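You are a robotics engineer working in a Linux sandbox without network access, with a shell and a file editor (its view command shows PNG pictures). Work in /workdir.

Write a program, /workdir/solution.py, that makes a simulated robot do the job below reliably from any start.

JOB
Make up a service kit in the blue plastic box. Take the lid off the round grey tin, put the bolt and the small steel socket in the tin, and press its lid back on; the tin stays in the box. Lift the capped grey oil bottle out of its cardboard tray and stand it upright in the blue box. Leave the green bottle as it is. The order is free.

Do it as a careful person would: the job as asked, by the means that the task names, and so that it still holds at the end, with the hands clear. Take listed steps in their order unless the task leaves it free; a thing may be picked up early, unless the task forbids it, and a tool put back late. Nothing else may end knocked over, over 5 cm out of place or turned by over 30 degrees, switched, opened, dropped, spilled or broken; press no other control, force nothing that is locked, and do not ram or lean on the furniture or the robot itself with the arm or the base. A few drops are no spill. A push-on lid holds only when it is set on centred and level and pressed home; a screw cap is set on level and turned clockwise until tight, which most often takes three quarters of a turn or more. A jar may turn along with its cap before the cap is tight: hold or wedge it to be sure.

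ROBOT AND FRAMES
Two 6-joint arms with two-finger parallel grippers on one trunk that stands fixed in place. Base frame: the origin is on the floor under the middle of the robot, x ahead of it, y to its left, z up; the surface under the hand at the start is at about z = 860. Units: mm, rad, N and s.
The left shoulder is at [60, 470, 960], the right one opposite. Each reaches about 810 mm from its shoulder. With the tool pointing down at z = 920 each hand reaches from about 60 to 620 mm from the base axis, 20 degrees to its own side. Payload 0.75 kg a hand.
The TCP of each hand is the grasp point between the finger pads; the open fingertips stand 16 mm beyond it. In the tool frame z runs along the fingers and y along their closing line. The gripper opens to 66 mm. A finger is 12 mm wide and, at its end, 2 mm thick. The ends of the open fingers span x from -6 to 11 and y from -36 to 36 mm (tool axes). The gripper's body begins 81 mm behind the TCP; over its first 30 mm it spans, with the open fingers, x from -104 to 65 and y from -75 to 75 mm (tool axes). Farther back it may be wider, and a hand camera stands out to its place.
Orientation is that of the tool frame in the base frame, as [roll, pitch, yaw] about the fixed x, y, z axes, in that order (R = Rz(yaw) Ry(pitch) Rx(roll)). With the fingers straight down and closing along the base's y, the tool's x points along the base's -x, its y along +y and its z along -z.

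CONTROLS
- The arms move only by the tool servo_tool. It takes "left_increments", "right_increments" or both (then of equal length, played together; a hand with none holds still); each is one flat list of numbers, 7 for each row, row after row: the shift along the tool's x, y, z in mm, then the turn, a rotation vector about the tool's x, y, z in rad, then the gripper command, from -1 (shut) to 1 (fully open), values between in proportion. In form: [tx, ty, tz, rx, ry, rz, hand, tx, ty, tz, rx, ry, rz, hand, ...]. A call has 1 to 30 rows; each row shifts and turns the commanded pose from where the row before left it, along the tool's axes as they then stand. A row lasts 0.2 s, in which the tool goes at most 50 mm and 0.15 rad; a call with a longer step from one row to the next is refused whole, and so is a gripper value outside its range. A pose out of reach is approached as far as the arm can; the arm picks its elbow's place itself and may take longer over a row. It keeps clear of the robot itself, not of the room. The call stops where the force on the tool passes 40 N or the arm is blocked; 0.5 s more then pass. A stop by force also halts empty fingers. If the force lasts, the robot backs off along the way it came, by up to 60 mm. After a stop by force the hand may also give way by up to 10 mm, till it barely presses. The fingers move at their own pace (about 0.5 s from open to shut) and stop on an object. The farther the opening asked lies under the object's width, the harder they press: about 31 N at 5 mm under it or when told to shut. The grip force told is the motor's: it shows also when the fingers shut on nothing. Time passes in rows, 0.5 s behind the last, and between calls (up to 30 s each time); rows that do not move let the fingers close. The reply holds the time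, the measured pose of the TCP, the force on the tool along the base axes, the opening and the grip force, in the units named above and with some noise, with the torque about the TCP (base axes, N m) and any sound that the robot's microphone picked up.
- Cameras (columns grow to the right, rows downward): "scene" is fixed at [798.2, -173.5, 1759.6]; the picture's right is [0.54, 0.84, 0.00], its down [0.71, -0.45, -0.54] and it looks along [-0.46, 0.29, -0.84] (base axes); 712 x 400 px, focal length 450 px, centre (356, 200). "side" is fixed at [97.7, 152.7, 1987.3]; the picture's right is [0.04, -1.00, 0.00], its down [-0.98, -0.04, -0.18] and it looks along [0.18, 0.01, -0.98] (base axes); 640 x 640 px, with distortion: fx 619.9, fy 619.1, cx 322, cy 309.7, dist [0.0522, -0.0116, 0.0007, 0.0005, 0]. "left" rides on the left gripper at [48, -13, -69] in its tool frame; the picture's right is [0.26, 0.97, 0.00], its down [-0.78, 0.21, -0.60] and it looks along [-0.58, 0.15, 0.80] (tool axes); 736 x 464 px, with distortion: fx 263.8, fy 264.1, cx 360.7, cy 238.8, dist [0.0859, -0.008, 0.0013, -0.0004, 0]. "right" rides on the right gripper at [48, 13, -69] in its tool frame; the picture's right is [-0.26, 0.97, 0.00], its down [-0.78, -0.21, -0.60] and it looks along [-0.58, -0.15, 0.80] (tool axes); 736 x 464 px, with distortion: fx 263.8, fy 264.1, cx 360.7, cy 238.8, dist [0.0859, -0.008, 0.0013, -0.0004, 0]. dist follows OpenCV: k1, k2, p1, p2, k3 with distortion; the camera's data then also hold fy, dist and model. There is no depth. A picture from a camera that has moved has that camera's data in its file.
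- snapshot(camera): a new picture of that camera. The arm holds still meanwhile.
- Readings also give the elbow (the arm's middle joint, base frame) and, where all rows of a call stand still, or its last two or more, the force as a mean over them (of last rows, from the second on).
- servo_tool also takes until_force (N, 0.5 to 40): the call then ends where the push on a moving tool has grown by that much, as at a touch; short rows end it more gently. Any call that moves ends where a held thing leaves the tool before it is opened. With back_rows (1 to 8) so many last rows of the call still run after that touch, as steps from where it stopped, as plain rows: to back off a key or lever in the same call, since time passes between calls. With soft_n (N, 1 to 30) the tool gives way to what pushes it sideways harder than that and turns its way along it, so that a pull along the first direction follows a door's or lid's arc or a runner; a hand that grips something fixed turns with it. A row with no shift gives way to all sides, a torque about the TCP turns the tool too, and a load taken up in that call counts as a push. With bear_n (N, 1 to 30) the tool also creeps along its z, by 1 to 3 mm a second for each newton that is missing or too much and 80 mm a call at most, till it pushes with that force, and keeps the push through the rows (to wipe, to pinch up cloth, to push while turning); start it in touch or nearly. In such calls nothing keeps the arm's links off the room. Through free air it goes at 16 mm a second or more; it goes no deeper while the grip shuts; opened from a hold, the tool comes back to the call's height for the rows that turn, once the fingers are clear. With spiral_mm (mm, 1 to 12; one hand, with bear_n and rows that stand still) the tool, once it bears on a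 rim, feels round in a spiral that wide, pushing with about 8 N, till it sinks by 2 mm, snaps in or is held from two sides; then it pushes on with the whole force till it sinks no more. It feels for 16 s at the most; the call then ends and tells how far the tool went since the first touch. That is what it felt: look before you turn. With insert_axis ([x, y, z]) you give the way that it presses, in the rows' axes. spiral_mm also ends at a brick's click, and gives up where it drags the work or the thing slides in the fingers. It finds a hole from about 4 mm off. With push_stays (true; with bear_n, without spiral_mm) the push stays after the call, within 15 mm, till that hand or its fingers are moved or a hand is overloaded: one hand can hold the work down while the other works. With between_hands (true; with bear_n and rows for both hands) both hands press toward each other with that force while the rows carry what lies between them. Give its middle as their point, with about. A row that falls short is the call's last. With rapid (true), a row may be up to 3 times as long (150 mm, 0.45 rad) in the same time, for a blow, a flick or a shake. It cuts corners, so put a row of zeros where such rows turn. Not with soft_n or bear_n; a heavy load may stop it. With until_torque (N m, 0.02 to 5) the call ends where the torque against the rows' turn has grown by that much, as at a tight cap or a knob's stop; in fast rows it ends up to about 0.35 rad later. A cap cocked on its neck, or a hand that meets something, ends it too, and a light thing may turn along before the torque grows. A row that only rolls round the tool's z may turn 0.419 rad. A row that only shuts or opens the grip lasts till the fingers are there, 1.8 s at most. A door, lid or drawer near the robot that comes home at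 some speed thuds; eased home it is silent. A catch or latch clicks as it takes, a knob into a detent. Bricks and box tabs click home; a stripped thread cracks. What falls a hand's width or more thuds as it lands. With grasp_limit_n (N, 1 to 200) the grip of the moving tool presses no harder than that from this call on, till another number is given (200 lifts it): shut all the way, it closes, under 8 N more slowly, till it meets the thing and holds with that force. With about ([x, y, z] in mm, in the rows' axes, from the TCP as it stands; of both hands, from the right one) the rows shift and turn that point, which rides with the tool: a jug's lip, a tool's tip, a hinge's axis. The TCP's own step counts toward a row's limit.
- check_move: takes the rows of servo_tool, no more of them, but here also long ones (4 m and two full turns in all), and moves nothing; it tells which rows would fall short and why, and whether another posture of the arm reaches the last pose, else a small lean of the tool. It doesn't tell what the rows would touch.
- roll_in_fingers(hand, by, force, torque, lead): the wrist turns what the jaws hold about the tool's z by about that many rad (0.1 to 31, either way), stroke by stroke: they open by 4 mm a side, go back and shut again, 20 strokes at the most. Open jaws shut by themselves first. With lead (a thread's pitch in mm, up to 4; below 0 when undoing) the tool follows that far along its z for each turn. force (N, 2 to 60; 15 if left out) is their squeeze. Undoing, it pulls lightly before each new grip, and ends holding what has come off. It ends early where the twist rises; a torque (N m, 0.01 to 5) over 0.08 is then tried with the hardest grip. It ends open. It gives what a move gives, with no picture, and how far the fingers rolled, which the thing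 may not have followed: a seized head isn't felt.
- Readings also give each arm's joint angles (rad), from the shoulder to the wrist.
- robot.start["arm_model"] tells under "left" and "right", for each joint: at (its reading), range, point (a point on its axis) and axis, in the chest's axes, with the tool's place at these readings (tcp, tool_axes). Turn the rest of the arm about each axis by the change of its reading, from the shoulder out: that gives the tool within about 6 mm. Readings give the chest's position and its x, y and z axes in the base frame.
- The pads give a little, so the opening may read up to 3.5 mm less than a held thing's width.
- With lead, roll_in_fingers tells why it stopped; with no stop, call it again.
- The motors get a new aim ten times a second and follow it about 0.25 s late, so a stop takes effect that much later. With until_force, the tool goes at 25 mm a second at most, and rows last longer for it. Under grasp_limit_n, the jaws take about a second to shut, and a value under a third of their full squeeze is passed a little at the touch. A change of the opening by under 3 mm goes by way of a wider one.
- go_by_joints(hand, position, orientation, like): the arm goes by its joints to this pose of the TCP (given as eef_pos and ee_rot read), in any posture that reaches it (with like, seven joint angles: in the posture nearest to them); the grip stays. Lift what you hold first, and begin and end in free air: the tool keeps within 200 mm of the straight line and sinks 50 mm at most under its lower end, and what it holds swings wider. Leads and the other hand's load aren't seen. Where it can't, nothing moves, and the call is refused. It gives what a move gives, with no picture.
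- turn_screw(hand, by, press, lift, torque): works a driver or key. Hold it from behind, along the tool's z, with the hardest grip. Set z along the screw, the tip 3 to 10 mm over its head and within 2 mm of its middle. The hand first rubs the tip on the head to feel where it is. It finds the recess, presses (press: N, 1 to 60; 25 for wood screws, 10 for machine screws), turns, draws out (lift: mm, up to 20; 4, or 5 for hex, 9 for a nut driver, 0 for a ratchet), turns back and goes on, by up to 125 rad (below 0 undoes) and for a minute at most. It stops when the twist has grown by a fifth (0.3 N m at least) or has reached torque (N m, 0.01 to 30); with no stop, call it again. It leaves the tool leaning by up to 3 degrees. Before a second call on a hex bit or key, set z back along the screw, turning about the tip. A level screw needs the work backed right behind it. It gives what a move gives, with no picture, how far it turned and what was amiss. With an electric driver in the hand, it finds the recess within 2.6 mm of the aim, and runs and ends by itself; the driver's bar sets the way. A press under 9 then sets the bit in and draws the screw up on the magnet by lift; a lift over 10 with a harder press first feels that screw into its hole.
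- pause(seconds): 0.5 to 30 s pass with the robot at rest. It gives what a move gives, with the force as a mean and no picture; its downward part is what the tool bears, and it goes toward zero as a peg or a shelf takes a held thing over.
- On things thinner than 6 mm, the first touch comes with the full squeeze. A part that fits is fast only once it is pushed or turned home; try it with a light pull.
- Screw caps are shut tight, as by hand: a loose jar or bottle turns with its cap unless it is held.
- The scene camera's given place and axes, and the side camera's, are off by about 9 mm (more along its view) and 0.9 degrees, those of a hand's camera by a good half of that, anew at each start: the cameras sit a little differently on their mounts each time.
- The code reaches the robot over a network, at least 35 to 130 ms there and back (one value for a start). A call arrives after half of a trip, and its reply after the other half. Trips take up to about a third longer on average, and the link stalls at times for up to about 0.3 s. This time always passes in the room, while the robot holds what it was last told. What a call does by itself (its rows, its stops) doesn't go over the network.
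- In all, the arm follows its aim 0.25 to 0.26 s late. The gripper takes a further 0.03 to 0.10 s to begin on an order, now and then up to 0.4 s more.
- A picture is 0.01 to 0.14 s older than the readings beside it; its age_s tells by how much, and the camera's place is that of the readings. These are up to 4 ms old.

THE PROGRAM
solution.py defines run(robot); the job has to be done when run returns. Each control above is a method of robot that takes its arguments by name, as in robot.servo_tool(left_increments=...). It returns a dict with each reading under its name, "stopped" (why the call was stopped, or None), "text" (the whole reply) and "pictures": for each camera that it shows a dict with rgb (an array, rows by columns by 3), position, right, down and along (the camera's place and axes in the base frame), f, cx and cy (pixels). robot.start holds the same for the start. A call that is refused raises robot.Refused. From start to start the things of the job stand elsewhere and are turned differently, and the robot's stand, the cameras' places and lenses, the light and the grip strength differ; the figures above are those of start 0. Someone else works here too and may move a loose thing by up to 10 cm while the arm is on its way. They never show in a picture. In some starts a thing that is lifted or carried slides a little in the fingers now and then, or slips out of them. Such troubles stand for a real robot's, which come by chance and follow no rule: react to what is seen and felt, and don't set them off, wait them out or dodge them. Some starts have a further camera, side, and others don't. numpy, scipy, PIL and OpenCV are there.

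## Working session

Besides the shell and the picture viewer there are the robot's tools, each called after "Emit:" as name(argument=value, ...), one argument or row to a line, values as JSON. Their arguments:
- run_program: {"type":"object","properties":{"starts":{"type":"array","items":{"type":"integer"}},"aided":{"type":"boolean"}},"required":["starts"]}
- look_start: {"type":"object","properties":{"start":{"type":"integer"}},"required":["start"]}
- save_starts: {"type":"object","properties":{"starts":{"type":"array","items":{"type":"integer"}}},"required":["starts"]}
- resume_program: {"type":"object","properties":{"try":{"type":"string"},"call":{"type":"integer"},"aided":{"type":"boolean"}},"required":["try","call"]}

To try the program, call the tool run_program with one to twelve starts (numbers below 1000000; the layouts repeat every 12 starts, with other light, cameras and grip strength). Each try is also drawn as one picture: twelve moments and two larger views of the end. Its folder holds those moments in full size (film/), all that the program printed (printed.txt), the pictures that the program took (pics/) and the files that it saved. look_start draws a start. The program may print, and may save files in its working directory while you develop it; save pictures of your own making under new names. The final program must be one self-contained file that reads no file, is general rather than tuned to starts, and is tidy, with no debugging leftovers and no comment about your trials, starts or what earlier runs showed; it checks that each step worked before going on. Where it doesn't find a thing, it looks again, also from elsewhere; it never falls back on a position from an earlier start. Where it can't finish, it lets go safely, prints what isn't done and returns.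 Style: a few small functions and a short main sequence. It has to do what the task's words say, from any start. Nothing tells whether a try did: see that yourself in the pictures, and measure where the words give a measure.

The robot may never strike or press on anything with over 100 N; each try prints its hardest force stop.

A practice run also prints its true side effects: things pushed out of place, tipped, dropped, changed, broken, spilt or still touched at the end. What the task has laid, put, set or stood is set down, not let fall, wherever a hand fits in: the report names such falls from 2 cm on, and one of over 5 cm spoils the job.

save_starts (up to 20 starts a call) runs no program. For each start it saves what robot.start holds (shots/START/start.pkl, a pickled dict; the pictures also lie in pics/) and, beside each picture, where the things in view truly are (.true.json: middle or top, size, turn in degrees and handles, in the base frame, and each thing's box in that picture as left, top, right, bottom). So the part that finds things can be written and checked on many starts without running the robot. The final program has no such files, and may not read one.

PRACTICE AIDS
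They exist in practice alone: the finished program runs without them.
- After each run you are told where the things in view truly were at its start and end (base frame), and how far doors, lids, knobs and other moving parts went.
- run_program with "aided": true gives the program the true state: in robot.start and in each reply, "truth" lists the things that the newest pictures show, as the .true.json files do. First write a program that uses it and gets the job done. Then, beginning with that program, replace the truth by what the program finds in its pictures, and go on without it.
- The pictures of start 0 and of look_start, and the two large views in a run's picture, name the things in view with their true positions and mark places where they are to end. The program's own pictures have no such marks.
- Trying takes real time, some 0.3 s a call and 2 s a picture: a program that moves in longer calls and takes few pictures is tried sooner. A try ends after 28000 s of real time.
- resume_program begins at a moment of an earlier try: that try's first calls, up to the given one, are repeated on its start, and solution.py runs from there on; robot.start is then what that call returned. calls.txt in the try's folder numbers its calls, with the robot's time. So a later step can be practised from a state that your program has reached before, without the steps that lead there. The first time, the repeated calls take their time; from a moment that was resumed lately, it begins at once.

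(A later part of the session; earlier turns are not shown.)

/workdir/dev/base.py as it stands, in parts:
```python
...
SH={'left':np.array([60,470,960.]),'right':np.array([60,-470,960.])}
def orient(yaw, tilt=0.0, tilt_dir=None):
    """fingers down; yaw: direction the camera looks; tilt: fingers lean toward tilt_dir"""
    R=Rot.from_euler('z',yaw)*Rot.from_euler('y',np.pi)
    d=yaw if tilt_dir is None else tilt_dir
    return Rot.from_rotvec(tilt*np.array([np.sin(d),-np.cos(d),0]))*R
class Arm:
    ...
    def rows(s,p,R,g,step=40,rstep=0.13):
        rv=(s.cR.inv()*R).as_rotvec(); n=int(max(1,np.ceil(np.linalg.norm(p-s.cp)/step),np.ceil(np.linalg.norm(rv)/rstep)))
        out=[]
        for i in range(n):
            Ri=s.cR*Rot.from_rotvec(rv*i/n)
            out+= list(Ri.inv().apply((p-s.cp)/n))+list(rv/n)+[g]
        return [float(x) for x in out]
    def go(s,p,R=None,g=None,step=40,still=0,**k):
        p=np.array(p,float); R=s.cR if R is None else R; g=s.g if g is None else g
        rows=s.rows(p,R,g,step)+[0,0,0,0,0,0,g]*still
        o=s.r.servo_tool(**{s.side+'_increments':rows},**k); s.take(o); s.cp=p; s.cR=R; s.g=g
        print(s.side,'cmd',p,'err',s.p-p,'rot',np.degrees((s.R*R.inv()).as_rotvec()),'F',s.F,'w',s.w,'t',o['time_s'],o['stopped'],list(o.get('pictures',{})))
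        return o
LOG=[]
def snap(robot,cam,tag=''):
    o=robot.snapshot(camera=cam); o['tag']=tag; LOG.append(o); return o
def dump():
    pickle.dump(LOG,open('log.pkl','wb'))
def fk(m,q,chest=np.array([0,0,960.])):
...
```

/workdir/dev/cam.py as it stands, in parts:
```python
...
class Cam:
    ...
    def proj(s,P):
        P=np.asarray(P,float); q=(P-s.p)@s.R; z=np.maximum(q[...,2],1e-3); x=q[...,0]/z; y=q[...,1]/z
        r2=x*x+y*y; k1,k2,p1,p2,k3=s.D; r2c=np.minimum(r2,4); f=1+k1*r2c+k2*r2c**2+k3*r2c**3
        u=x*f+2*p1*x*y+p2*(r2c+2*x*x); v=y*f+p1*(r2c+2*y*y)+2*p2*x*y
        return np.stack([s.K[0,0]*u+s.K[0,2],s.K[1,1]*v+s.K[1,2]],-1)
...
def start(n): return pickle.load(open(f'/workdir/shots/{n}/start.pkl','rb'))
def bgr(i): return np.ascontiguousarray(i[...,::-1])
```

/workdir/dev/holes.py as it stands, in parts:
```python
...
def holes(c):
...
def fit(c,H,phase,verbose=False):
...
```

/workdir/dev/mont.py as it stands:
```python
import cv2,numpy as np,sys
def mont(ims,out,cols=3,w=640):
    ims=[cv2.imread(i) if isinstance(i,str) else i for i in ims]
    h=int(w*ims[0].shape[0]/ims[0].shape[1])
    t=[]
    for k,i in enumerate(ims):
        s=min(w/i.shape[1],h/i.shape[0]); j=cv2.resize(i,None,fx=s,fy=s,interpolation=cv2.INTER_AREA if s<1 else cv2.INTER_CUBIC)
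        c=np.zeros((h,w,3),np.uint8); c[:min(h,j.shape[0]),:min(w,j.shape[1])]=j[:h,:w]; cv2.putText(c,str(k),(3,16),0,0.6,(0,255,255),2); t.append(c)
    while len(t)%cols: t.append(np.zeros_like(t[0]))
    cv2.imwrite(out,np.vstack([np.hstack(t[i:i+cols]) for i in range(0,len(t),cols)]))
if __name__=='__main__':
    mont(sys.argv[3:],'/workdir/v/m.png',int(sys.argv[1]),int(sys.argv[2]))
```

View /workdir/v/m.png

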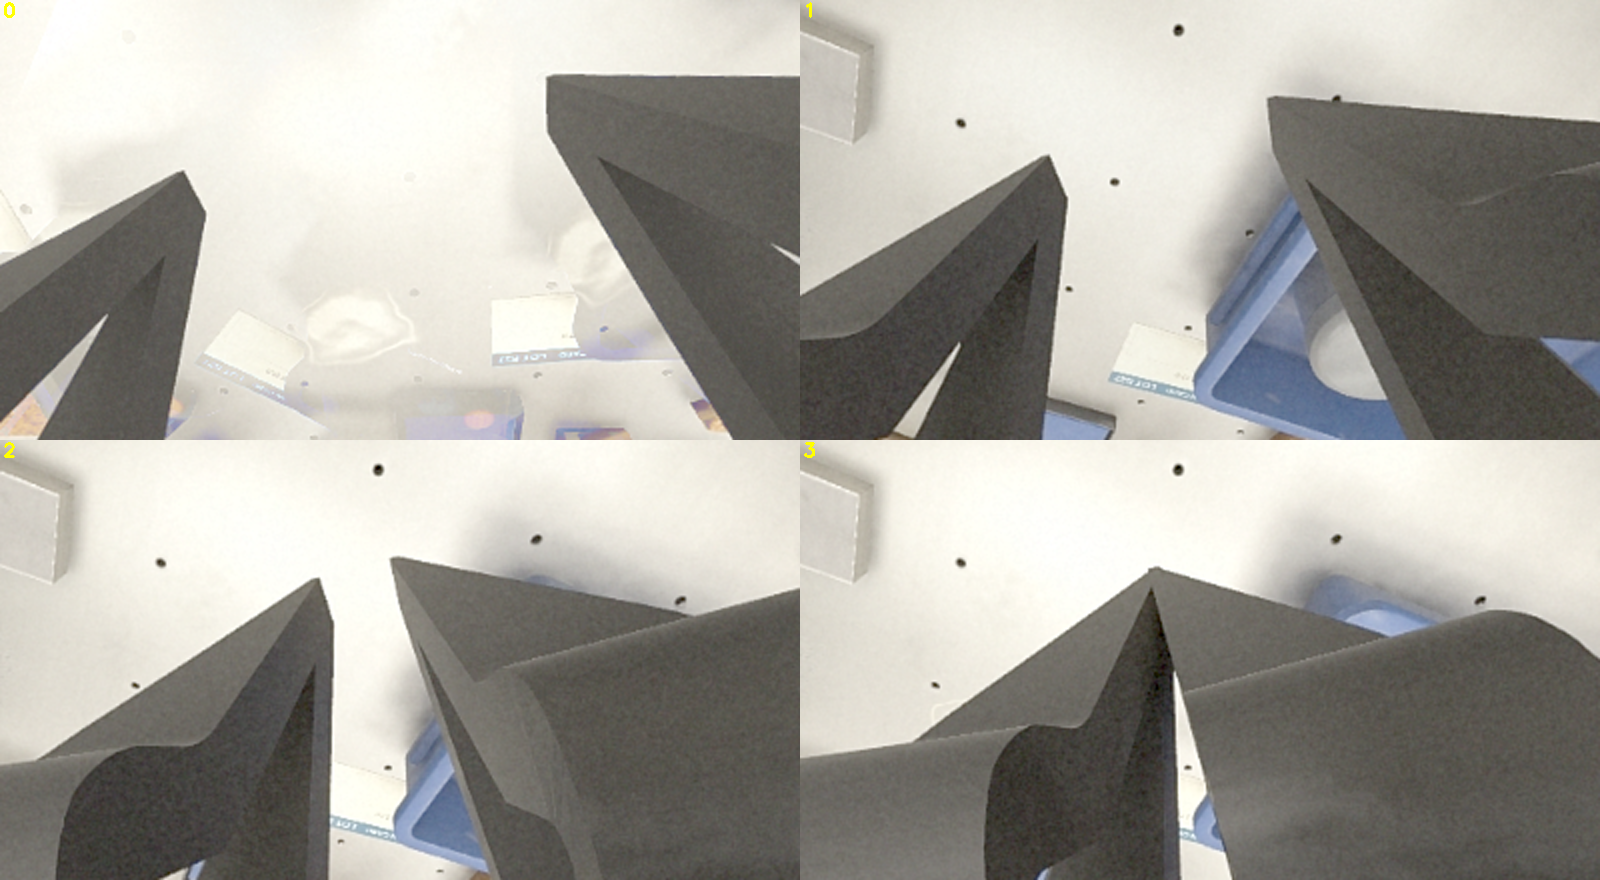

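```bash
cd /workdir/dev; cat > fing.py <<'E'
from cam import *
from scipy.optimize import least_squares
from scipy.ndimage import map_coordinates
def toolcam(o,side,p=None):
    c=Cam(p or o['pictures'][side]); R=Rot.from_euler('xyz',o[side+'_ee_rot']).as_matrix()
    c.p=R.T@(c.p-o[side+'_eef_pos']); c.R=R.T@c.R; return c
data=[]
L=pickle.load(open('../runs/003_start0/log.pkl','rb'))
for n in range(20):
    o=start(n)
    for s in ('left','right'): data.append(((n,s),toolcam(o,s),66.))
print(np.round(np.mean([c.p for k,c,w in data if k[1]=='right'],0),2).tolist(),np.mean([c.R for k,c,w in data if k[1]=='right'],0).round(4).tolist())
o0=start(0)
for o,g in zip([o for o in L if o['tag']=='g'],(0.6,0.2,-0.2,-0.6,-1,1)):
    c=toolcam(o0,'right'); c.rgb=o['pictures']['right']['rgb']
    if g>-1: data.append(((0,'right'),c,33*(1+g))); print(o['right_width'])
keys=sorted({d[0] for d in data})
def pts(V,w):
    P=[];T=[]
    for sg in (1,-1):
        W=(V+[0,w/2,0])*[1,sg,1]
        for a,b,n in ((0,1,14),(1,2,6),(2,3,14)):
            t=np.linspace(.12,.88,n)[:,None]; P.append(W[a]+t*(W[b]-W[a])); T.append(np.tile((W[b]-W[a])*sg,(n,1)))
    return np.vstack(P),np.vstack(T)
def mv(c,x,P): return c.p+Rot.from_rotvec(x[:3]).inv().apply(P-c.p-x[3:])
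V=np.array([[13,12,-8],[5,1,16],[-5,0,16],[-11,0,-8.]])
X={k:np.zeros(6) for k in keys}
def meas(c,x,w,reach):
    P,T=pts(V,w); uv=c.proj(mv(c,x,P)); t=c.proj(mv(c,x,P+T*.01))-uv; n=np.c_[-t[:,1],t[:,0]]; n/=np.linalg.norm(n,axis=1,keepdims=True)
    g=cv2.GaussianBlur(c.rgb.max(2).astype(np.float32),(0,0),0.8); g=np.minimum(g,130)
    s=np.arange(-reach,reach+.1,.25); S=uv[:,None]+s[None,:,None]*n[:,None]
    pr=map_coordinates(g,[S[...,1],S[...,0]],order=1); d=SG*(pr[:,4:]-pr[:,:-4]); k=d.argmax(1)
    return uv+n*s[k+2][:,None],n,d.max(1)>8
SG=-1
for it,reach in enumerate((25,18,10,5,3,3)):
    if it==0:
        sc=[]
        for SG in (1,-1): sc.append(meas(data[0][1],X[data[0][0]],66,25)[2].sum())
        SG=(1,-1)[int(np.argmax(sc))]; print('SG',SG,sc)
    M=[meas(c,X[k],w,reach) for k,c,w in data]
    def un(z):
        W=V.copy(); W[:,:2]=z[:8].reshape(4,2); return W,{k:z[8+6*i:14+6*i] for i,k in enumerate(keys)}
    def res(z):
        W,Y=un(z); r=[]
        for (k,c,w),(e,n,ok) in zip(data,M):
            q=((c.proj(mv(c,Y[k],pts(W,w)[0]))-e)*n).sum(1)*ok; s=max(.4,reach/8); r.append(np.sign(q)*np.sqrt(np.log1p((q/s)**2)))
        r+=[Y[k]/([.005]*3+[2.5]*3) for k in keys]
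        return np.concatenate(r)
    z=least_squares(res,np.r_[V[:,:2].ravel(),np.concatenate([X[k] for k in keys])],max_nfev=8,x_scale='jac').x
    V,X=un(z); print(it,V.round(2).tolist(),np.median(np.abs(res(z))))
A=np.array([X[k] for k in keys]); 
for nm,B in (('L',A[0::2]),('R',A[1::2])): print(nm,np.degrees(B[:,:3]).mean(0).round(2).tolist(),B[:,3:].mean(0),np.degrees(B[:,:3]).std(0).round(2).tolist(),B[:,3:].std(0))
print(X[(0,'right')].round(4).tolist(),X[(0,'left')].round(4).tolist())
ims=[]
for k,c,w in [data[i] for i in (0,11,41,43)]:
    im=cv2.resize(bgr(c.rgb),None,fx=2,fy=2)
    for u in c.proj(mv(c,X[k],pts(V,w)[0])): cv2.circle(im,tuple(np.round(u*2+.5).astype(int)),1,(0,0,255),-1)
    ims.append(im[200:650,300:1200])
from mont import mont; mont(ims,'../v/m.png',2,700)
E
time python3 fing.py
cat > e3.py <<'E'
def run(robot):
    A=Arm(robot,'right'); B=Arm(robot,'left'); rng=np.random.default_rng(1)
    LOG.append(robot.start)
    B.go((200,330,1200),orient(-0.3))
    for arm,sg in ((A,-1),(B,1)):
        for i in range(22):
            for _ in range(1000):
                if sg<0: p=np.array([rng.uniform(230,480),rng.uniform(-350,30),0]); p[2]=rng.uniform(1000,1150)
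                else: p=np.array([rng.uniform(200,300),rng.uniform(-80,200),rng.uniform(1000,1200)])
                d=p-SH[arm.side]; h=np.arctan2(d[1],d[0]); t=rng.uniform(-0.4,0.5) ; R=orient(h+rng.uniform(-1.3,1.3),t,h)
                if np.linalg.norm(d-200*R.apply([0,0,1]))<585: break
            arm.go(p,R,still=2); snap(robot,arm.side,'rand')
        if sg<0: A.go((250,-350,1150),orient(0.5))
    dump()
E
cat base.py e3.py > ../solution.py
```

```text
[47.7, 12.99, -69.22] [[-0.2559, -0.7759, -0.5767], [0.9667, -0.205, -0.1531], [0.0005, -0.5966, 0.8025]]Traceback (most recent call last):
  File "/workdir/dev/fing.py", line 16, in <module>
    if g>-1: data.append(((0,'right'),c,33*(1+g))); print(o['right_width'])
                                                          ~^^^^^^^^^^^^^^^
KeyError: 'right_width'

real	0m0.879s
user	0m0.711s
sys	0m0.209s
```

View /workdir/v/m.png

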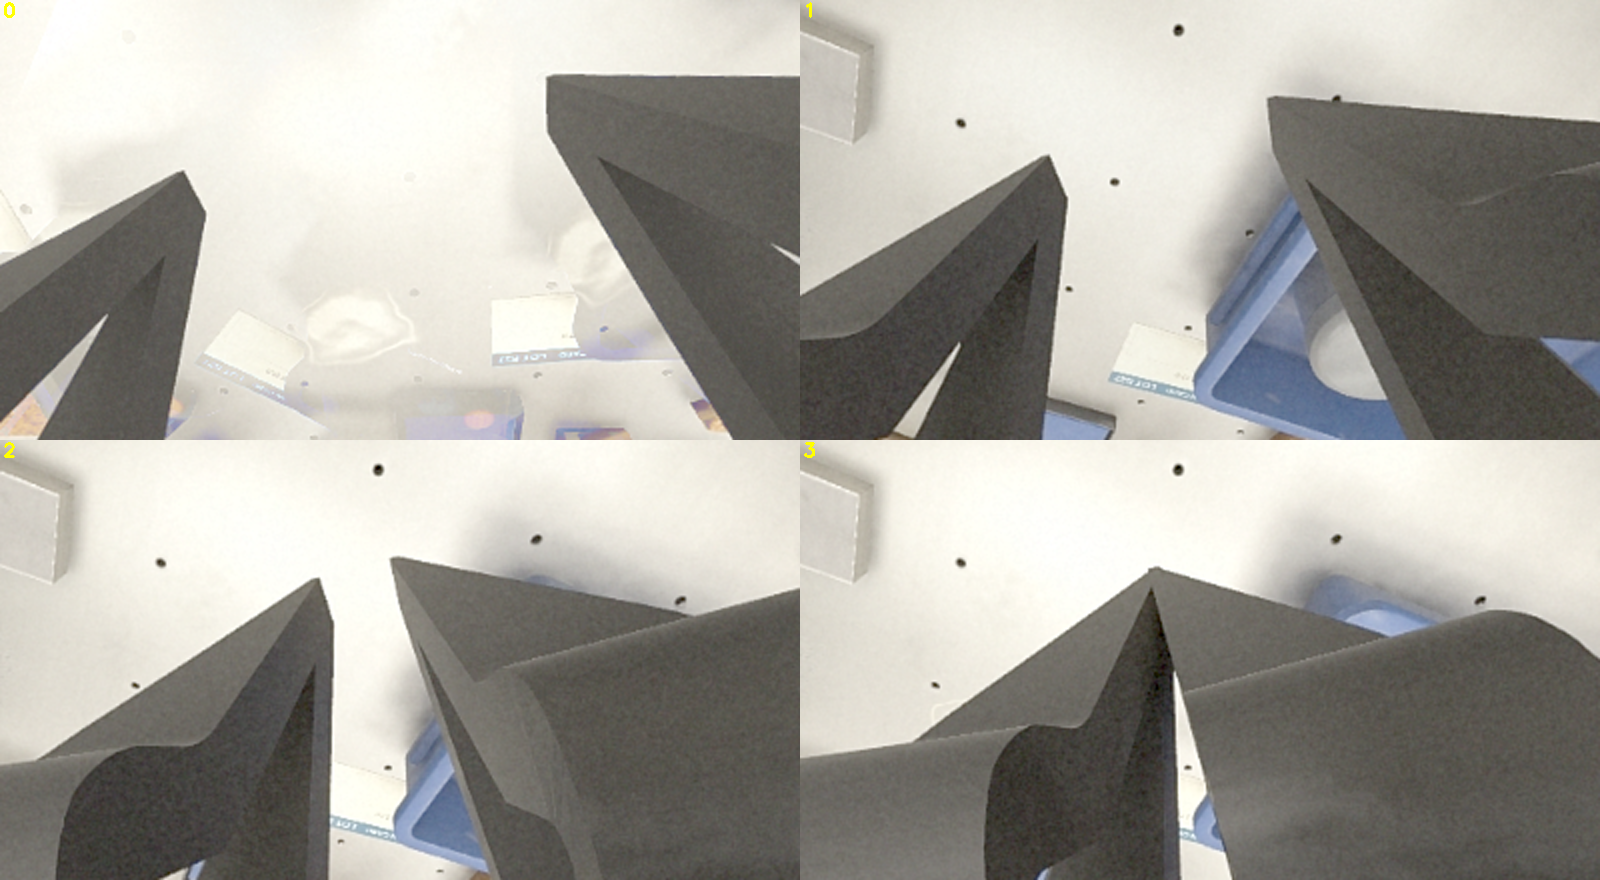

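Emit:
run_program(
  starts=[0,1,2],
  aided=true,
)

```text
start 0: the program ran to its end; ended at 124 s after 90 calls; force stops 0; side effects: none; picture: runs/004_start0/film.png
truly, at the start (base frame, mm): bolt tin middle [450.0, -130.0, 899.0], turned -90.0 degrees; bolt middle [275.0, -54.0, 869.0], turned -31.0 degrees; socket middle [259.0, 136.0, 874.0], turned -120.0 degrees; slideway oil bottle middle [443.0, 230.0, 974.0], turned -92.0 degrees; box top [450.0, -70.0, 864.0], turned -90.0 degrees; coolant bottle middle [464.0, 490.0, 974.0], turned -131.0 degrees; lid middle [443.0, 230.0, 1078.0], turned -92.0 degrees; lid middle [450.0, -130.0, 942.0], turned -90.0 degrees; parts box middle [450.0, -70.0, 897.0], turned -90.0 degrees; spare cardboard tray middle [430.0, 340.0, 886.0], turned 0.0 degrees; inspection card middle [595.0, -190.0, 860.0], turned -86.0 degrees; lid middle [464.0, 490.0, 1078.0], turned -131.0 degrees
truly, at the end (base frame, mm): bolt tin middle [450.0, -130.0, 899.0], turned -90.0 degrees; bolt middle [275.0, -54.0, 869.0], turned -31.0 degrees; socket middle [259.0, 136.0, 874.0], turned -120.0 degrees; slideway oil bottle middle [443.0, 230.0, 974.0], turned -92.0 degrees; box top [450.0, -70.0, 864.0], turned -90.0 degrees; coolant bottle middle [464.0, 490.0, 974.0], turned -131.0 degrees; lid middle [443.0, 230.0, 1078.0], turned -92.0 degrees; tarnished aluminium block middle [330.0, -500.0, 870.0], turned -90.0 degrees; parts box middle [450.0, -70.0, 897.0], turned -90.0 degrees; lid middle [450.0, -130.0, 942.0], turned -90.0 degrees; aluminium block middle [450.0, -500.0, 870.0], turned -90.0 degrees; spare cardboard tray middle [430.0, 340.0, 886.0], turned 0.0 degrees
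truly, parts that move: bench scale tare button slides from 0 (shut) to 2 (open) mm: -0 at the start, -0 to -0 on the way, -0 at the end; degreaser bottle trigger turns from 0 (shut) to 20 (open) degrees: -0 at the start, -0 to -0 on the way, -0 at the end
ot [ 0.1 -0.1  0.1] F [ -7.2  16.9 -14.7] w 66.0 t 63.6 None []
left cmd [ 275.9   87.2 1183.5] err [-3.4  2.3  3.7] rot [-0.2 -0.1  0.2] F [-10.9  18.6 -19.2] w 66.0 t 66.0 None []
left cmd [ 207.7   56.8 1042.6] err [-0.5 -0.3  4.5] rot [-0.5 -0.5 -0. ] F [-6.2 21.1 -8.4] w 66.0 t 68.0 None []
left cmd [ 296.5   32.5 1059. ] err [  0.3  -3.4 -10.9] rot [1.4 0.5 0.1] F [  9.2 -20.2   6. ] w 66.0 t 70.7 None []
left cmd [ 239.   192.9 1125.1] err [ 2.1 -3.  -3.4] rot [ 0.3  0.2 -0.5] F [  7.6 -12.2   7.1] w 66.0 t 73.6 None []
left cmd [ 250.4  -75.3 1098.7] err [1.4 1.5 2.3] rot [ 0.1 -0.2  0.5] F [ -8.2  25.6 -15. ] w 66.0 t 76.1 None []
left cmd [ 274.8   44.  1041.9] err [-0.  -2.7 -9.1] rot [ 1.3  0.6 -0. ] F [  7.6 -17.9   5.3] w 66.0 t 78.2 None []
left cmd [ 230.4  199.7 1052.4] err [ 1.2 -2.  -0.9] rot [ 0.1 -0.2 -0.5] F [  6.4 -12.9   4.9] w 66.0 t 81.9 None []
left cmd [ 280.6   96.5 1072.5] err [-1.   3.5  3.8] rot [-0.5  0.   0.5] F [-7.1 13.3 -8.4] w 66.0 t 85.4 None []
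left cmd [ 273.2   88.5 1057.5] err [0.4 0.9 5. ] rot [-0.6 -0.3 -0.1] F [1.6 0.2 4.3] w 66.0 t 87.5 None []
left cmd [ 207.5  189.6 1108. ] err [ 2.8 -1.8 -2.4] rot [-0.1  0.   0. ] F [  7.2 -10.8   5.1] w 66.0 t 89.8 None []
left cmd [ 215.9  186.6 1030.9] err [0.7 0.  5.4] rot [-0.8 -0.4  0.3] F [1.8 1.  4.4] w 66.0 t 92.5 None []
left cmd [ 219.2   70.4 1090.2] err [-1.3  3.5  0.4] rot [-0.   0.1  0. ] F [-4.4 13.4 -6.6] w 66.0 t 96.8 None []
left cmd [ 279.7  108.  1169. ] err [-1.9  2.4  0.1] rot [-0.2  0.   0. ] F [-4.2  5.  -4.1] w 66.0 t 101.5 None []
left cmd [ 211.8   20.9 1018.7] err [-1.   4.6  2.5] rot [ 0.3 -0.5 -0.3] F [-4.8 17.6 -5.7] w 66.0 t 103.6 None []
left cmd [ 226.4    0.7 1019.5] err [-1.  -0.7  4.9] rot [-0.4 -0.3 -0.4] F [-1.4  3.1  2. ] w 66.0 t 106.3 None []
left cmd [ 246.3  167.7 1063.3] err [ 3.  -4.5 -7.8] rot [ 0.7  0.3 -0.4] F [  8.5 -15.2   4.5] w 66.0 t 109.0 None []
left cmd [ 213.2   28.3 1067.8] err [ 2.  -2.8 -9.9] rot [ 1.2  0.3 -0.1] F [  7.  -19.4   5.3] w 66.0 t 112.5 None []
left cmd [ 208.2  179.5 1124.5] err [-0.2 -3.4 -7.7] rot [0.9 0.6 0.2] F [-0.1 -0.5 -8.3] w 66.0 t 115.2 None []
left cmd [ 280.7  140.3 1183.1] err [ 2.3 -0.8 -8.7] rot [ 1.4  0.9 -0.1] F [-0.5  2.2 -7.9] w 66.0 t 118.9 None []
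left cmd [ 216.4  -73.3 1013.1] err [ 0.2  3.7 -0.4] rot [ 0.4 -0.1  0.6] F [-4.3 17.8 -4.5] w 66.0 t 121.7 None []
left cmd [ 227.7   74.1 1111.5] err [ -1.1  -3.6 -12.5] rot [1.8 0.6 0.2] F [ -1.2   1.3 -10.2] w 66.0 t 123.8 None []

start 1: the program ran to its end; ended at 121 s after 90 calls; force stops 0; side effects: none; picture: runs/004_start1/film.png
truly, at the start (base frame, mm): bolt tin middle [450.0, -130.0, 899.0], turned -90.0 degrees; bolt middle [238.0, 106.0, 869.0], turned -40.0 degrees; socket middle [284.0, 189.0, 874.0], turned 162.0 degrees; slideway oil bottle middle [469.0, 192.0, 974.0], turned 109.0 degrees; box top [450.0, -70.0, 864.0], turned -90.0 degrees; coolant bottle middle [473.0, 486.0, 974.0], turned -110.0 degrees; lid middle [469.0, 192.0, 1078.0], turned 109.0 degrees; lid middle [450.0, -130.0, 942.0], turned -90.0 degrees; parts box middle [450.0, -70.0, 897.0], turned -90.0 degrees; spare cardboard tray middle [430.0, 340.0, 886.0], turned 0.0 degrees; lid middle [473.0, 486.0, 1078.0], turned -110.0 degrees; inspection card middle [595.0, -190.0, 860.0], turned -86.0 degrees
truly, at the end (base frame, mm): bolt tin middle [450.0, -130.0, 899.0], turned -90.0 degrees; bolt middle [238.0, 106.0, 869.0], turned -40.0 degrees; socket middle [284.0, 189.0, 874.0], turned 162.0 degrees; slideway oil bottle middle [469.0, 192.0, 974.0], turned 109.0 degrees; box top [450.0, -70.0, 864.0], turned -90.0 degrees; coolant bottle middle [473.0, 486.0, 974.0], turned -110.0 degrees; lid middle [469.0, 192.0, 1078.0], turned 109.0 degrees; tarnished aluminium block middle [330.0, -500.0, 870.0], turned -90.0 degrees; parts box middle [450.0, -70.0, 897.0], turned -90.0 degrees; lid middle [450.0, -130.0, 942.0], turned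 -90.0 degrees; aluminium block middle [450.0, -500.0, 870.0], turned -90.0 degrees; spare cardboard tray middle [430.0, 340.0, 886.0], turned 0.0 degrees
truly, parts that move: bench scale tare button slides from 0 (shut) to 2 (open) mm: -0 at the start, -0 to -0 on the way, -0 at the end; degreaser bottle trigger turns from 0 (shut) to 20 (open) degrees: -0 at the start, -0 to -0 on the way, -0 at the end
 1.8] rot [0.1 0.  0.3] F [ -5.2  15.3 -12.9] w 65.9 t 62.3 None []
left cmd [ 275.9   87.2 1183.5] err [-4.8  1.4  2.8] rot [-0.4  0.  -0. ] F [-6.2  8.6 -7. ] w 65.9 t 64.5 None []
left cmd [ 207.7   56.8 1042.6] err [ 1.9 -1.1  3.1] rot [-1.1 -0.5  0.1] F [-0.2  1.9  2. ] w 65.9 t 66.6 None []
left cmd [ 296.5   32.5 1059. ] err [  1.8  -2.2 -10.4] rot [1.1 0.6 0. ] F [  8.4 -18.8   7. ] w 65.9 t 69.2 None []
left cmd [ 239.   192.9 1125.1] err [ 2.3 -2.8 -3. ] rot [-0.   0.2 -0.3] F [  5.  -11.6   5.8] w 65.9 t 72.0 None []
left cmd [ 250.4  -75.3 1098.7] err [-0.1  4.4  2.7] rot [-0.  -0.1  0.3] F [ -8.3  22.5 -12.7] w 65.9 t 74.4 None []
left cmd [ 274.8   44.  1041.9] err [-0.4 -2.4 -9.9] rot [ 1.1  0.6 -0.1] F [  7.3 -16.8   4.6] w 65.9 t 76.5 None []
left cmd [ 230.4  199.7 1052.4] err [ 0.6 -3.1 -0.9] rot [-0.   0.1 -0.6] F [  5.  -10.9   3.9] w 65.9 t 80.1 None []
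left cmd [ 280.6   96.5 1072.5] err [-0.7  2.1  2.1] rot [-0.3  0.   0.1] F [-6.9 12.8 -9.1] w 65.9 t 83.5 None []
left cmd [ 273.2   88.5 1057.5] err [0.1 0.6 5.7] rot [-0.5 -0.1 -0.2] F [ 1.5 -2.7  7.8] w 65.9 t 85.5 None []
left cmd [ 207.5  189.6 1108. ] err [ 2.8 -1.2 -1.6] rot [-0.  -0.1 -0.2] F [  6.5 -10.4   5.1] w 65.9 t 87.8 None []
left cmd [ 215.9  186.6 1030.9] err [-1.4 -1.   4.8] rot [-0.9 -0.2  0.4] F [0.3 1.2 3.3] w 65.9 t 90.4 None []
left cmd [ 219.2   70.4 1090.2] err [-0.6  2.5  1.6] rot [-0.3 -0.1  0.1] F [-0.5  4.2  1.2] w 65.9 t 94.6 None []
left cmd [ 279.7  108.  1169. ] err [-3.1  0.7  0.6] rot [-0.2 -0.1 -0.1] F [ -6.4   9.6 -12. ] w 65.9 t 99.3 None []
left cmd [ 211.8   20.9 1018.7] err [-3.2  4.9  3.1] rot [ 0.1 -0.2  0.1] F [-4.4 15.6 -5.1] w 65.9 t 101.3 None []
left cmd [ 226.4    0.7 1019.5] err [-1.  -0.1  5.2] rot [-0.4 -0.2 -0.3] F [ 1.4 -3.8  5.5] w 65.9 t 103.9 None []
left cmd [ 246.3  167.7 1063.3] err [ 0.3 -4.1 -6.9] rot [ 0.6  0.7 -0.2] F [ 5.6 -9.8  0. ] w 65.9 t 106.5 None []
left cmd [ 213.2   28.3 1067.8] err [ 1.  -1.9 -8.7] rot [1.2 0.5 0.6] F [  5.7 -16.    5.9] w 65.9 t 110.0 None []
left cmd [ 208.2  179.5 1124.5] err [-0.4 -2.5 -6.8] rot [0.6 0.1 0. ] F [-1.6  1.3 -6.6] w 65.9 t 112.6 None []
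left cmd [ 280.7  140.3 1183.1] err [  3.2  -1.2 -10.3] rot [ 1.3  1.1 -0.2] F [ 1.7  0.5 -5.7] w 65.9 t 116.2 None []
left cmd [ 216.4  -73.3 1013.1] err [4.4 5.4 0.4] rot [0.8 0.  0.5] F [-4.9 18.3 -4. ] w 65.9 t 118.8 None []
left cmd [ 227.7   74.1 1111.5] err [  1.3  -3.8 -10.2] rot [1.3 0.5 0.2] F [ 0.6 -2.2 -7. ] w 65.9 t 120.9 None []

start 2: the program ran to its end; ended at 126 s after 90 calls; force stops 0; side effects: none; picture: runs/004_start2/film.png
truly, at the start (base frame, mm): bolt tin middle [450.0, -180.0, 899.0], turned -90.0 degrees; bolt middle [240.0, -39.0, 869.0], turned 136.0 degrees; socket middle [272.0, 84.0, 874.0], turned -7.0 degrees; slideway oil bottle middle [482.0, 224.0, 974.0], turned -68.0 degrees; box top [450.0, -120.0, 864.0], turned -90.0 degrees; coolant bottle middle [473.0, 383.0, 974.0], turned -41.0 degrees; lid middle [450.0, -180.0, 942.0], turned -90.0 degrees; lid middle [482.0, 224.0, 1078.0], turned -68.0 degrees; parts box middle [450.0, -120.0, 897.0], turned -90.0 degrees; spare cardboard tray middle [430.0, 290.0, 886.0], turned 0.0 degrees; lid middle [473.0, 383.0, 1078.0], turned -42.0 degrees; inspection card middle [595.0, -240.0, 860.0], turned -86.0 degrees; sanding block middle [640.0, -100.0, 875.0], turned -5.0 degrees; aluminium block middle [597.0, 285.0, 908.0], turned -90.0 degrees; tarnished aluminium block middle [330.0, -550.0, 870.0], turned -90.0 degrees; aluminium block middle [597.0, 284.0, 889.0], turned -90.0 degrees
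truly, at the end (base frame, mm): bolt tin middle [450.0, -180.0, 899.0], turned -90.0 degrees; bolt middle [240.0, -39.0, 869.0], turned 136.0 degrees; socket middle [272.0, 84.0, 874.0], turned -7.0 degrees; slideway oil bottle middle [482.0, 224.0, 974.0], turned -68.0 degrees; box top [450.0, -120.0, 864.0], turned -90.0 degrees; coolant bottle middle [473.0, 383.0, 974.0], turned -41.0 degrees; lid middle [482.0, 224.0, 1078.0], turned -68.0 degrees; lid middle [450.0, -180.0, 942.0], turned -90.0 degrees; tarnished aluminium block middle [330.0, -550.0, 870.0], turned -90.0 degrees; parts box middle [450.0, -120.0, 897.0], turned -90.0 degrees; spare cardboard tray middle [430.0, 290.0, 886.0], turned 0.0 degrees; lid middle [473.0, 383.0, 1078.0], turned -42.0 degrees; aluminium block middle [450.0, -550.0, 870.0], turned -90.0 degrees
truly, parts that move: bench scale tare button slides from 0 (shut) to 2 (open) mm: -0 at the start, -0 to -0 on the way, -0 at the end
] rot [ 0.  -0.2 -0.2] F [ -5.2  15.3 -12.9] w 65.9 t 64.6 None []
left cmd [ 275.9   87.2 1183.5] err [-3.3  2.8  3.6] rot [-0.6 -0.1 -0.1] F [-10.3  15.6 -18.4] w 65.9 t 67.0 None []
left cmd [ 207.7   56.8 1042.6] err [0.8 1.3 4. ] rot [-0.5 -0.5  0.1] F [-1.2  5.1  0.9] w 65.9 t 69.3 None []
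left cmd [ 296.5   32.5 1059. ] err [-0.3 -2.2 -9.7] rot [ 1.2  0.4 -0.1] F [  8.4 -17.9   6. ] w 65.9 t 72.0 None []
left cmd [ 239.   192.9 1125.1] err [ 1.7 -1.8 -2.3] rot [ 0.2  0.2 -0.3] F [  6.4 -12.    7. ] w 65.9 t 74.9 None []
left cmd [ 250.4  -75.3 1098.7] err [0.5 2.2 3.8] rot [-0.2 -0.3  0.2] F [ -7.5  24.4 -13.2] w 65.9 t 77.5 None []
left cmd [ 274.8   44.  1041.9] err [-0.9 -2.6 -6.7] rot [ 1.1  0.8 -0.2] F [  8.2 -16.6   5. ] w 65.9 t 79.6 None []
left cmd [ 230.4  199.7 1052.4] err [ 0.3 -1.6 -1.2] rot [-0.3 -0.1 -0.5] F [  5.9 -11.3   3.6] w 65.9 t 83.3 None []
left cmd [ 280.6   96.5 1072.5] err [-0.8  4.2  2.5] rot [-0.5 -0.2 -0. ] F [-5.4 12.4 -7. ] w 65.9 t 86.8 None []
left cmd [ 273.2   88.5 1057.5] err [0.7 1.8 6.2] rot [-0.7 -0.5 -0.3] F [-0.8  1.9  4.3] w 65.9 t 89.1 None []
left cmd [ 207.5  189.6 1108. ] err [ 0.8 -1.  -0.6] rot [-0.2 -0.  -0.1] F [  4.3 -10.2   4.1] w 65.9 t 91.5 None []
left cmd [ 215.9  186.6 1030.9] err [-0.5  1.2  6. ] rot [-1.1 -0.4  0.5] F [2.4 0.  6.2] w 65.9 t 94.3 None []
left cmd [ 219.2   70.4 1090.2] err [-1.1  4.2  0.5] rot [-0.3 -0.3 -0.3] F [-3.9 11.9 -7.1] w 65.9 t 98.6 None []
left cmd [ 279.7  108.  1169. ] err [-3.   2.8  2.7] rot [-0.7 -0.2 -0.2] F [ -7.4  10.8 -13.3] w 65.9 t 103.3 None []
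left cmd [ 211.8   20.9 1018.7] err [1.2 3.5 2.6] rot [-0.3 -0.3  0. ] F [-4.2 14.2 -5.3] w 65.9 t 105.5 None []
left cmd [ 226.4    0.7 1019.5] err [-0.1  0.1  6.5] rot [-0.6 -0.4 -0.1] F [ 0.8 -1.9  5.9] w 65.9 t 108.2 None []
left cmd [ 246.3  167.7 1063.3] err [ 2.7 -4.9 -6.4] rot [ 0.2  0.2 -0.3] F [  8.2 -15.5   2.7] w 65.9 t 111.0 None []
left cmd [ 213.2   28.3 1067.8] err [ 2.2 -0.7 -7.6] rot [ 1.4 -0.   0.3] F [  6.2 -16.5   6.2] w 65.9 t 114.5 None []
left cmd [ 208.2  179.5 1124.5] err [-0.4 -1.1 -6.4] rot [0.6 0.3 0. ] F [-1.   2.1 -8.1] w 65.9 t 117.2 None []
left cmd [ 280.7  140.3 1183.1] err [ 1.4 -0.6 -9.2] rot [ 0.9  0.9 -0.1] F [ 3.3 -3.1 -1.9] w 65.9 t 120.9 None []
left cmd [ 216.4  -73.3 1013.1] err [0.6 2.8 0.6] rot [ 0.3 -0.2  0.6] F [-4.6 18.3 -3.9] w 65.9 t 123.6 None []
left cmd [ 227.7   74.1 1111.5] err [ -0.6  -3.5 -11.7] rot [1.1 0.3 0. ] F [-1.2  1.4 -9.4] w 65.9 t 125.7 None []
```

```bash
cd /workdir/dev; sed -i "s/; print(o\['right_width'\])//" fing.py; time python3 fing.py; python3 -c "
import pickle
L=pickle.load(open('../runs/004_start0/log.pkl','rb')); print(L[1].keys(), L[1]['taken'], L[1]['pictures']['right'].keys())"
```

```text
[47.7, 12.99, -69.22] [[-0.2559, -0.7759, -0.5767], [0.9667, -0.205, -0.1531], [0.0005, -0.5966, 0.8025]]
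SG 1 [np.int64(68), np.int64(18)]
0 [[12.78, 17.23, -8.0], [9.34, 0.0, 16.0], [-3.59, 1.24, 16.0], [-10.31, 2.36, -8.0]] 0.18832150251372576
1 [[14.39, 11.44, -8.0], [10.17, -0.24, 16.0], [-0.4, -0.06, 16.0], [-8.82, 2.16, -8.0]] 0.1424475037733013
2 [[14.33, 11.8, -8.0], [9.91, 0.18, 16.0], [-0.33, 0.01, 16.0], [-8.5, 2.08, -8.0]] 0.18461998313476194
3 [[14.44, 11.15, -8.0], [9.78, 0.3, 16.0], [-0.45, 0.12, 16.0], [-8.26, 2.01, -8.0]] 0.31940297592469996
4 [[14.48, 10.87, -8.0], [9.73, 0.36, 16.0], [-0.5, 0.17, 16.0], [-8.15, 1.99, -8.0]] 0.46105437519699005
5 [[14.43, 10.98, -8.0], [9.72, 0.37, 16.0], [-0.53, 0.17, 16.0], [-8.2, 2.02, -8.0]] 0.4975537609212001
L [0.01, -0.02, -0.21] [ 0.5  0.3 -2.7] [0.17, 0.17, 0.28] [4.6 3.4 5.2]
R [-0.16, 0.02, 0.23] [-0.5 -0.   0.3] [0.17, 0.14, 0.29] [3.4 3.  5.3]
[-0.0007, -0.0032, 0.0046, -0.1016, -5.6391, -5.0999] [-0.0017, 0.0003, -0.0026, -2.7289, -0.3915, 5.0533]
dict_keys(['stopped', 'text', 'taken', 'truth', 'pictures', 'tag'])  dict_keys(['position', 'right', 'down', 'along', 'f', 'cx', 'cy', 'fy', 'dist', 'model', 'age_s', 'rgb'])
real	2m9.415s
user	2m18.636s
sys	0m0.524s
```

View /workdir/v/m.png

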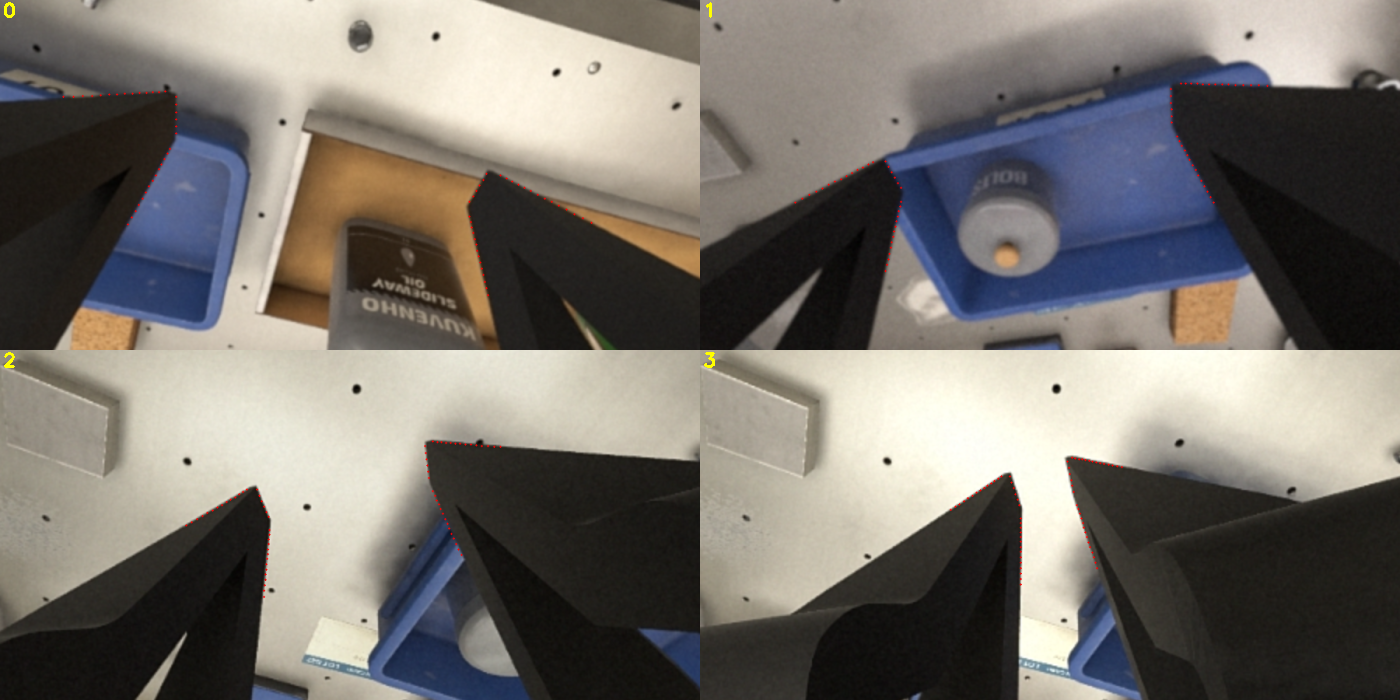

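```bash
cd /workdir/dev; cat > err.py <<'E'
from holes import *
from base import fk
from scipy.ndimage import map_coordinates
import sys
V=np.array([[14.43, 10.98, -8.0], [9.72, 0.37, 16.0], [-0.53, 0.17, 16.0], [-8.2, 2.02, -8.0]])
def pts(V,w):
    P=[];T=[]
    for sg in (1,-1):
        W=(V+[0,w/2,0])*[1,sg,1]
        for a,b,n in ((0,1,14),(1,2,6),(2,3,14)):
            t=np.linspace(.12,.88,n)[:,None]; P.append(W[a]+t*(W[b]-W[a])); T.append(np.tile((W[b]-W[a])*sg,(n,1)))
    return np.vstack(P),np.vstack(T)
def mv(c,x,P): return c.p+Rot.from_rotvec(x[:3]).inv().apply(P-c.p-x[3:])
def mount(c):
    P,T=pts(V,66); x=np.zeros(6)
    g=cv2.GaussianBlur(c.rgb.max(2).astype(np.float32),(0,0),0.8); g=np.minimum(g,130)
    for reach in (30,20,12,6,3,3):
        uv=c.proj(mv(c,x,P)); t=c.proj(mv(c,x,P+T*.01))-uv; n=np.c_[-t[:,1],t[:,0]]; n/=np.linalg.norm(n,axis=1,keepdims=True)
        s=np.arange(-reach,reach+.1,.25); S=uv[:,None]+s[None,:,None]*n[:,None]
        pr=map_coordinates(g,[S[...,1],S[...,0]],order=1); d=(pr[:,4:]-pr[:,:-4]); k=d.argmax(1); e=uv+n*s[k+2][:,None]
        def res(x):
            q=((c.proj(mv(c,x,P))-e)*n).sum(1)/max(.4,reach/8); return np.r_[np.sign(q)*np.sqrt(np.log1p(q*q)),x/([.007]*3+[5]*3)]
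        x=least_squares(res,x,x_scale='jac').x
    return x
out={}
for st in (0,1,2):
    L=pickle.load(open(f'../runs/004_start{st}/log.pkl','rb')); o0=L[0]
    for side in ('right','left'):
        c=Cam(o0['pictures'][side]); R0=Rot.from_euler('xyz',o0[side+'_ee_rot']).as_matrix()
        mp=R0.T@(c.p-o0[side+'_eef_pos']); mR=R0.T@c.R
        ob=[o for o in L[1:] if side in o['pictures']]
        c.p=mp; c.R=mR; c.rgb=np.median([o['pictures'][side]['rgb'] for o in ob],0).astype(np.uint8)
        x=mount(c); print(st,side,'mount',np.degrees(x[:3]),x[3:])
        tp=mp+x[3:]; tR=Rot.from_rotvec(x[:3]).as_matrix()@mR
        M=o0['arm_model'][side]; q=np.array(o0[side+'_joint angles']); rows=[]
        for o in ob:
            c=Cam(o['pictures'][side]); R=c.R@mR.T; p=c.p-R@mp
            q=np.array(o0[side+'_joint angles'])
            for _ in range(60):
                p1,R1,J=fk(M,q); e=np.r_[p-p1,(Rot.from_matrix(R)*R1.inv()).as_rotvec()]; d=np.linalg.solve(J,e); q[[0,1,3,4,5,6]]+=d*min(1,.2/np.abs(d).max())
            c.p=p+R@tp; c.R=R@tR; H=holes(c)
            f=fit(c,H,np.array([742,-13. -(50 if st==2 else 0)])) if len(H)>4 else None
            if f and f[0]>=5:
                dR=Rot.from_rotvec(f[2][:3]).as_matrix(); pt=c.p+f[2][3:]-dR@R@tp
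                rows.append(dict(q=q,p=p,R=R,rv=f[2][:3],dp=pt-p,n=f[0],M=M))
                if st==0: print('  ',p,f[0],np.degrees(f[2][:3]),pt-p)
        out[st,side]=rows
pickle.dump(out,open('err.pkl','wb'))
E
time python3 err.py
```

```text
0 right mount [ 0.4 -0.1  0.3] [-0.2 -5.1 -5.2]
   [ 334.3  -35.3 1063.4] 7 [-1.6 -1.8 -3. ] [ 0.1 -2.7 -5.2]
   [ 347.  -297.  1055.7] 12 [-3.  -1.6 -2.2] [-1.1  0.2 -4.8]
   [ 420.6 -242.2 1065.8] 5 [-0.9 -0.2 -1.7] [-5.9  3.8 -5.4]
   [ 361.8 -305.6 1089.6] 10 [-1.3 -0.6 -2.3] [-2.1  2.7 -4.4]
   [ 457.4 -335.2 1078.7] 11 [-2.9 -0.7 -2.6] [-4.1  0.1 -4.8]
   [ 301.3 -346.1 1094.6] 11 [-1.3 -0.5 -2.4] [-2.6  2.3 -5.1]
   [ 298.4 -272.2 1096.5] 7 [-1.  -0.5 -2.2] [-3.1  1.6 -5.4]
   [ 266.5 -169.5 1136.9] 11 [-1.3 -1.8 -3. ] [-1.   1.3 -5.8]
   [ 396.1 -257.4 1116.7] 9 [-2.3 -1.3 -3. ] [-6.   3.  -5.4]
   [ 244.1  -41.2 1026.6] 8 [-1.2 -2.5 -2.5] [ 0.3 -0.7 -4.6]
   [ 402.9 -281.9 1060.3] 13 [-3.4 -1.7 -2.3] [-3.1  0.7 -5.1]
   [ 338.4 -309.5 1090.5] 14 [-2.1 -1.1 -2.6] [-2.7  2.2 -5. ]
   [ 317.1 -143.3 1022.6] 5 [-0.9 -0.8 -1.7] [-0.5  1.3 -3.5]
   [ 297.3 -320.7 1036.5] 9 [-1.2 -0.7 -2. ] [-1.8  2.5 -4. ]
   [ 261.8 -209.6 1063.5] 10 [-1.1 -1.5 -2.3] [ 0.3  1.4 -4.3]
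   [ 320.1 -309.2 1030.5] 12 [-2.7 -1.5 -2. ] [-0.3  0.4 -4. ]
0 left mount [ 0.1 -0.1  0.1] [-2.4  0.2  4.8]
   [ 229.2   87.8 1197.6] 7 [-4.1  4.5  0.3] [-9.7 -7.  -1. ]
   [ 272.1   90.2 1186.9] 6 [-4.8  4.1  0.1] [-9.2 -6.7 -0.3]
   [ 206.8   56.6 1046.9] 8 [-4.   4.7  2.2] [-10.   -6.4  -1.6]
   [ 273.    90.4 1062.1] 5 [-5.1  4.8  3.1] [ -9.5 -10.3   2.4]
   [ 217.7   74.8 1090.4] 9 [-4.3  5.4  2.8] [-7.5 -5.8  2.3]
   [ 224.8    0.6 1024.1] 5 [-4.   5.2  3.4] [-7.2 -6.9  3. ]
   [ 249.   163.2 1055.2] 7 [-4.6  3.9  2.8] [-10.3  -8.1  -2.1]
   [ 282.7  140.  1174.1] 7 [-4.9  4.   0.7] [-8.2 -8.8 -0. ]
   [ 226.1   70.5 1099. ] 8 [-4.3  4.8  1.8] [-10.8  -7.9  -0.1]
1 right mount [-0.2  0.3 -0.1] [0.1 1.  1.2]
1 left mount [ 0.2 -0.5  0.1] [-5.1 -0.1  2.7]
2 right mount [-0.3 -0.1  0.4] [ 3.7  3.8 -1.4]
2 left mount [-0.  -0.2 -0.1] [ 8.1 -3.7 -7.8]
real	0m13.345s
user	0m13.119s
sys	0m0.395s
```

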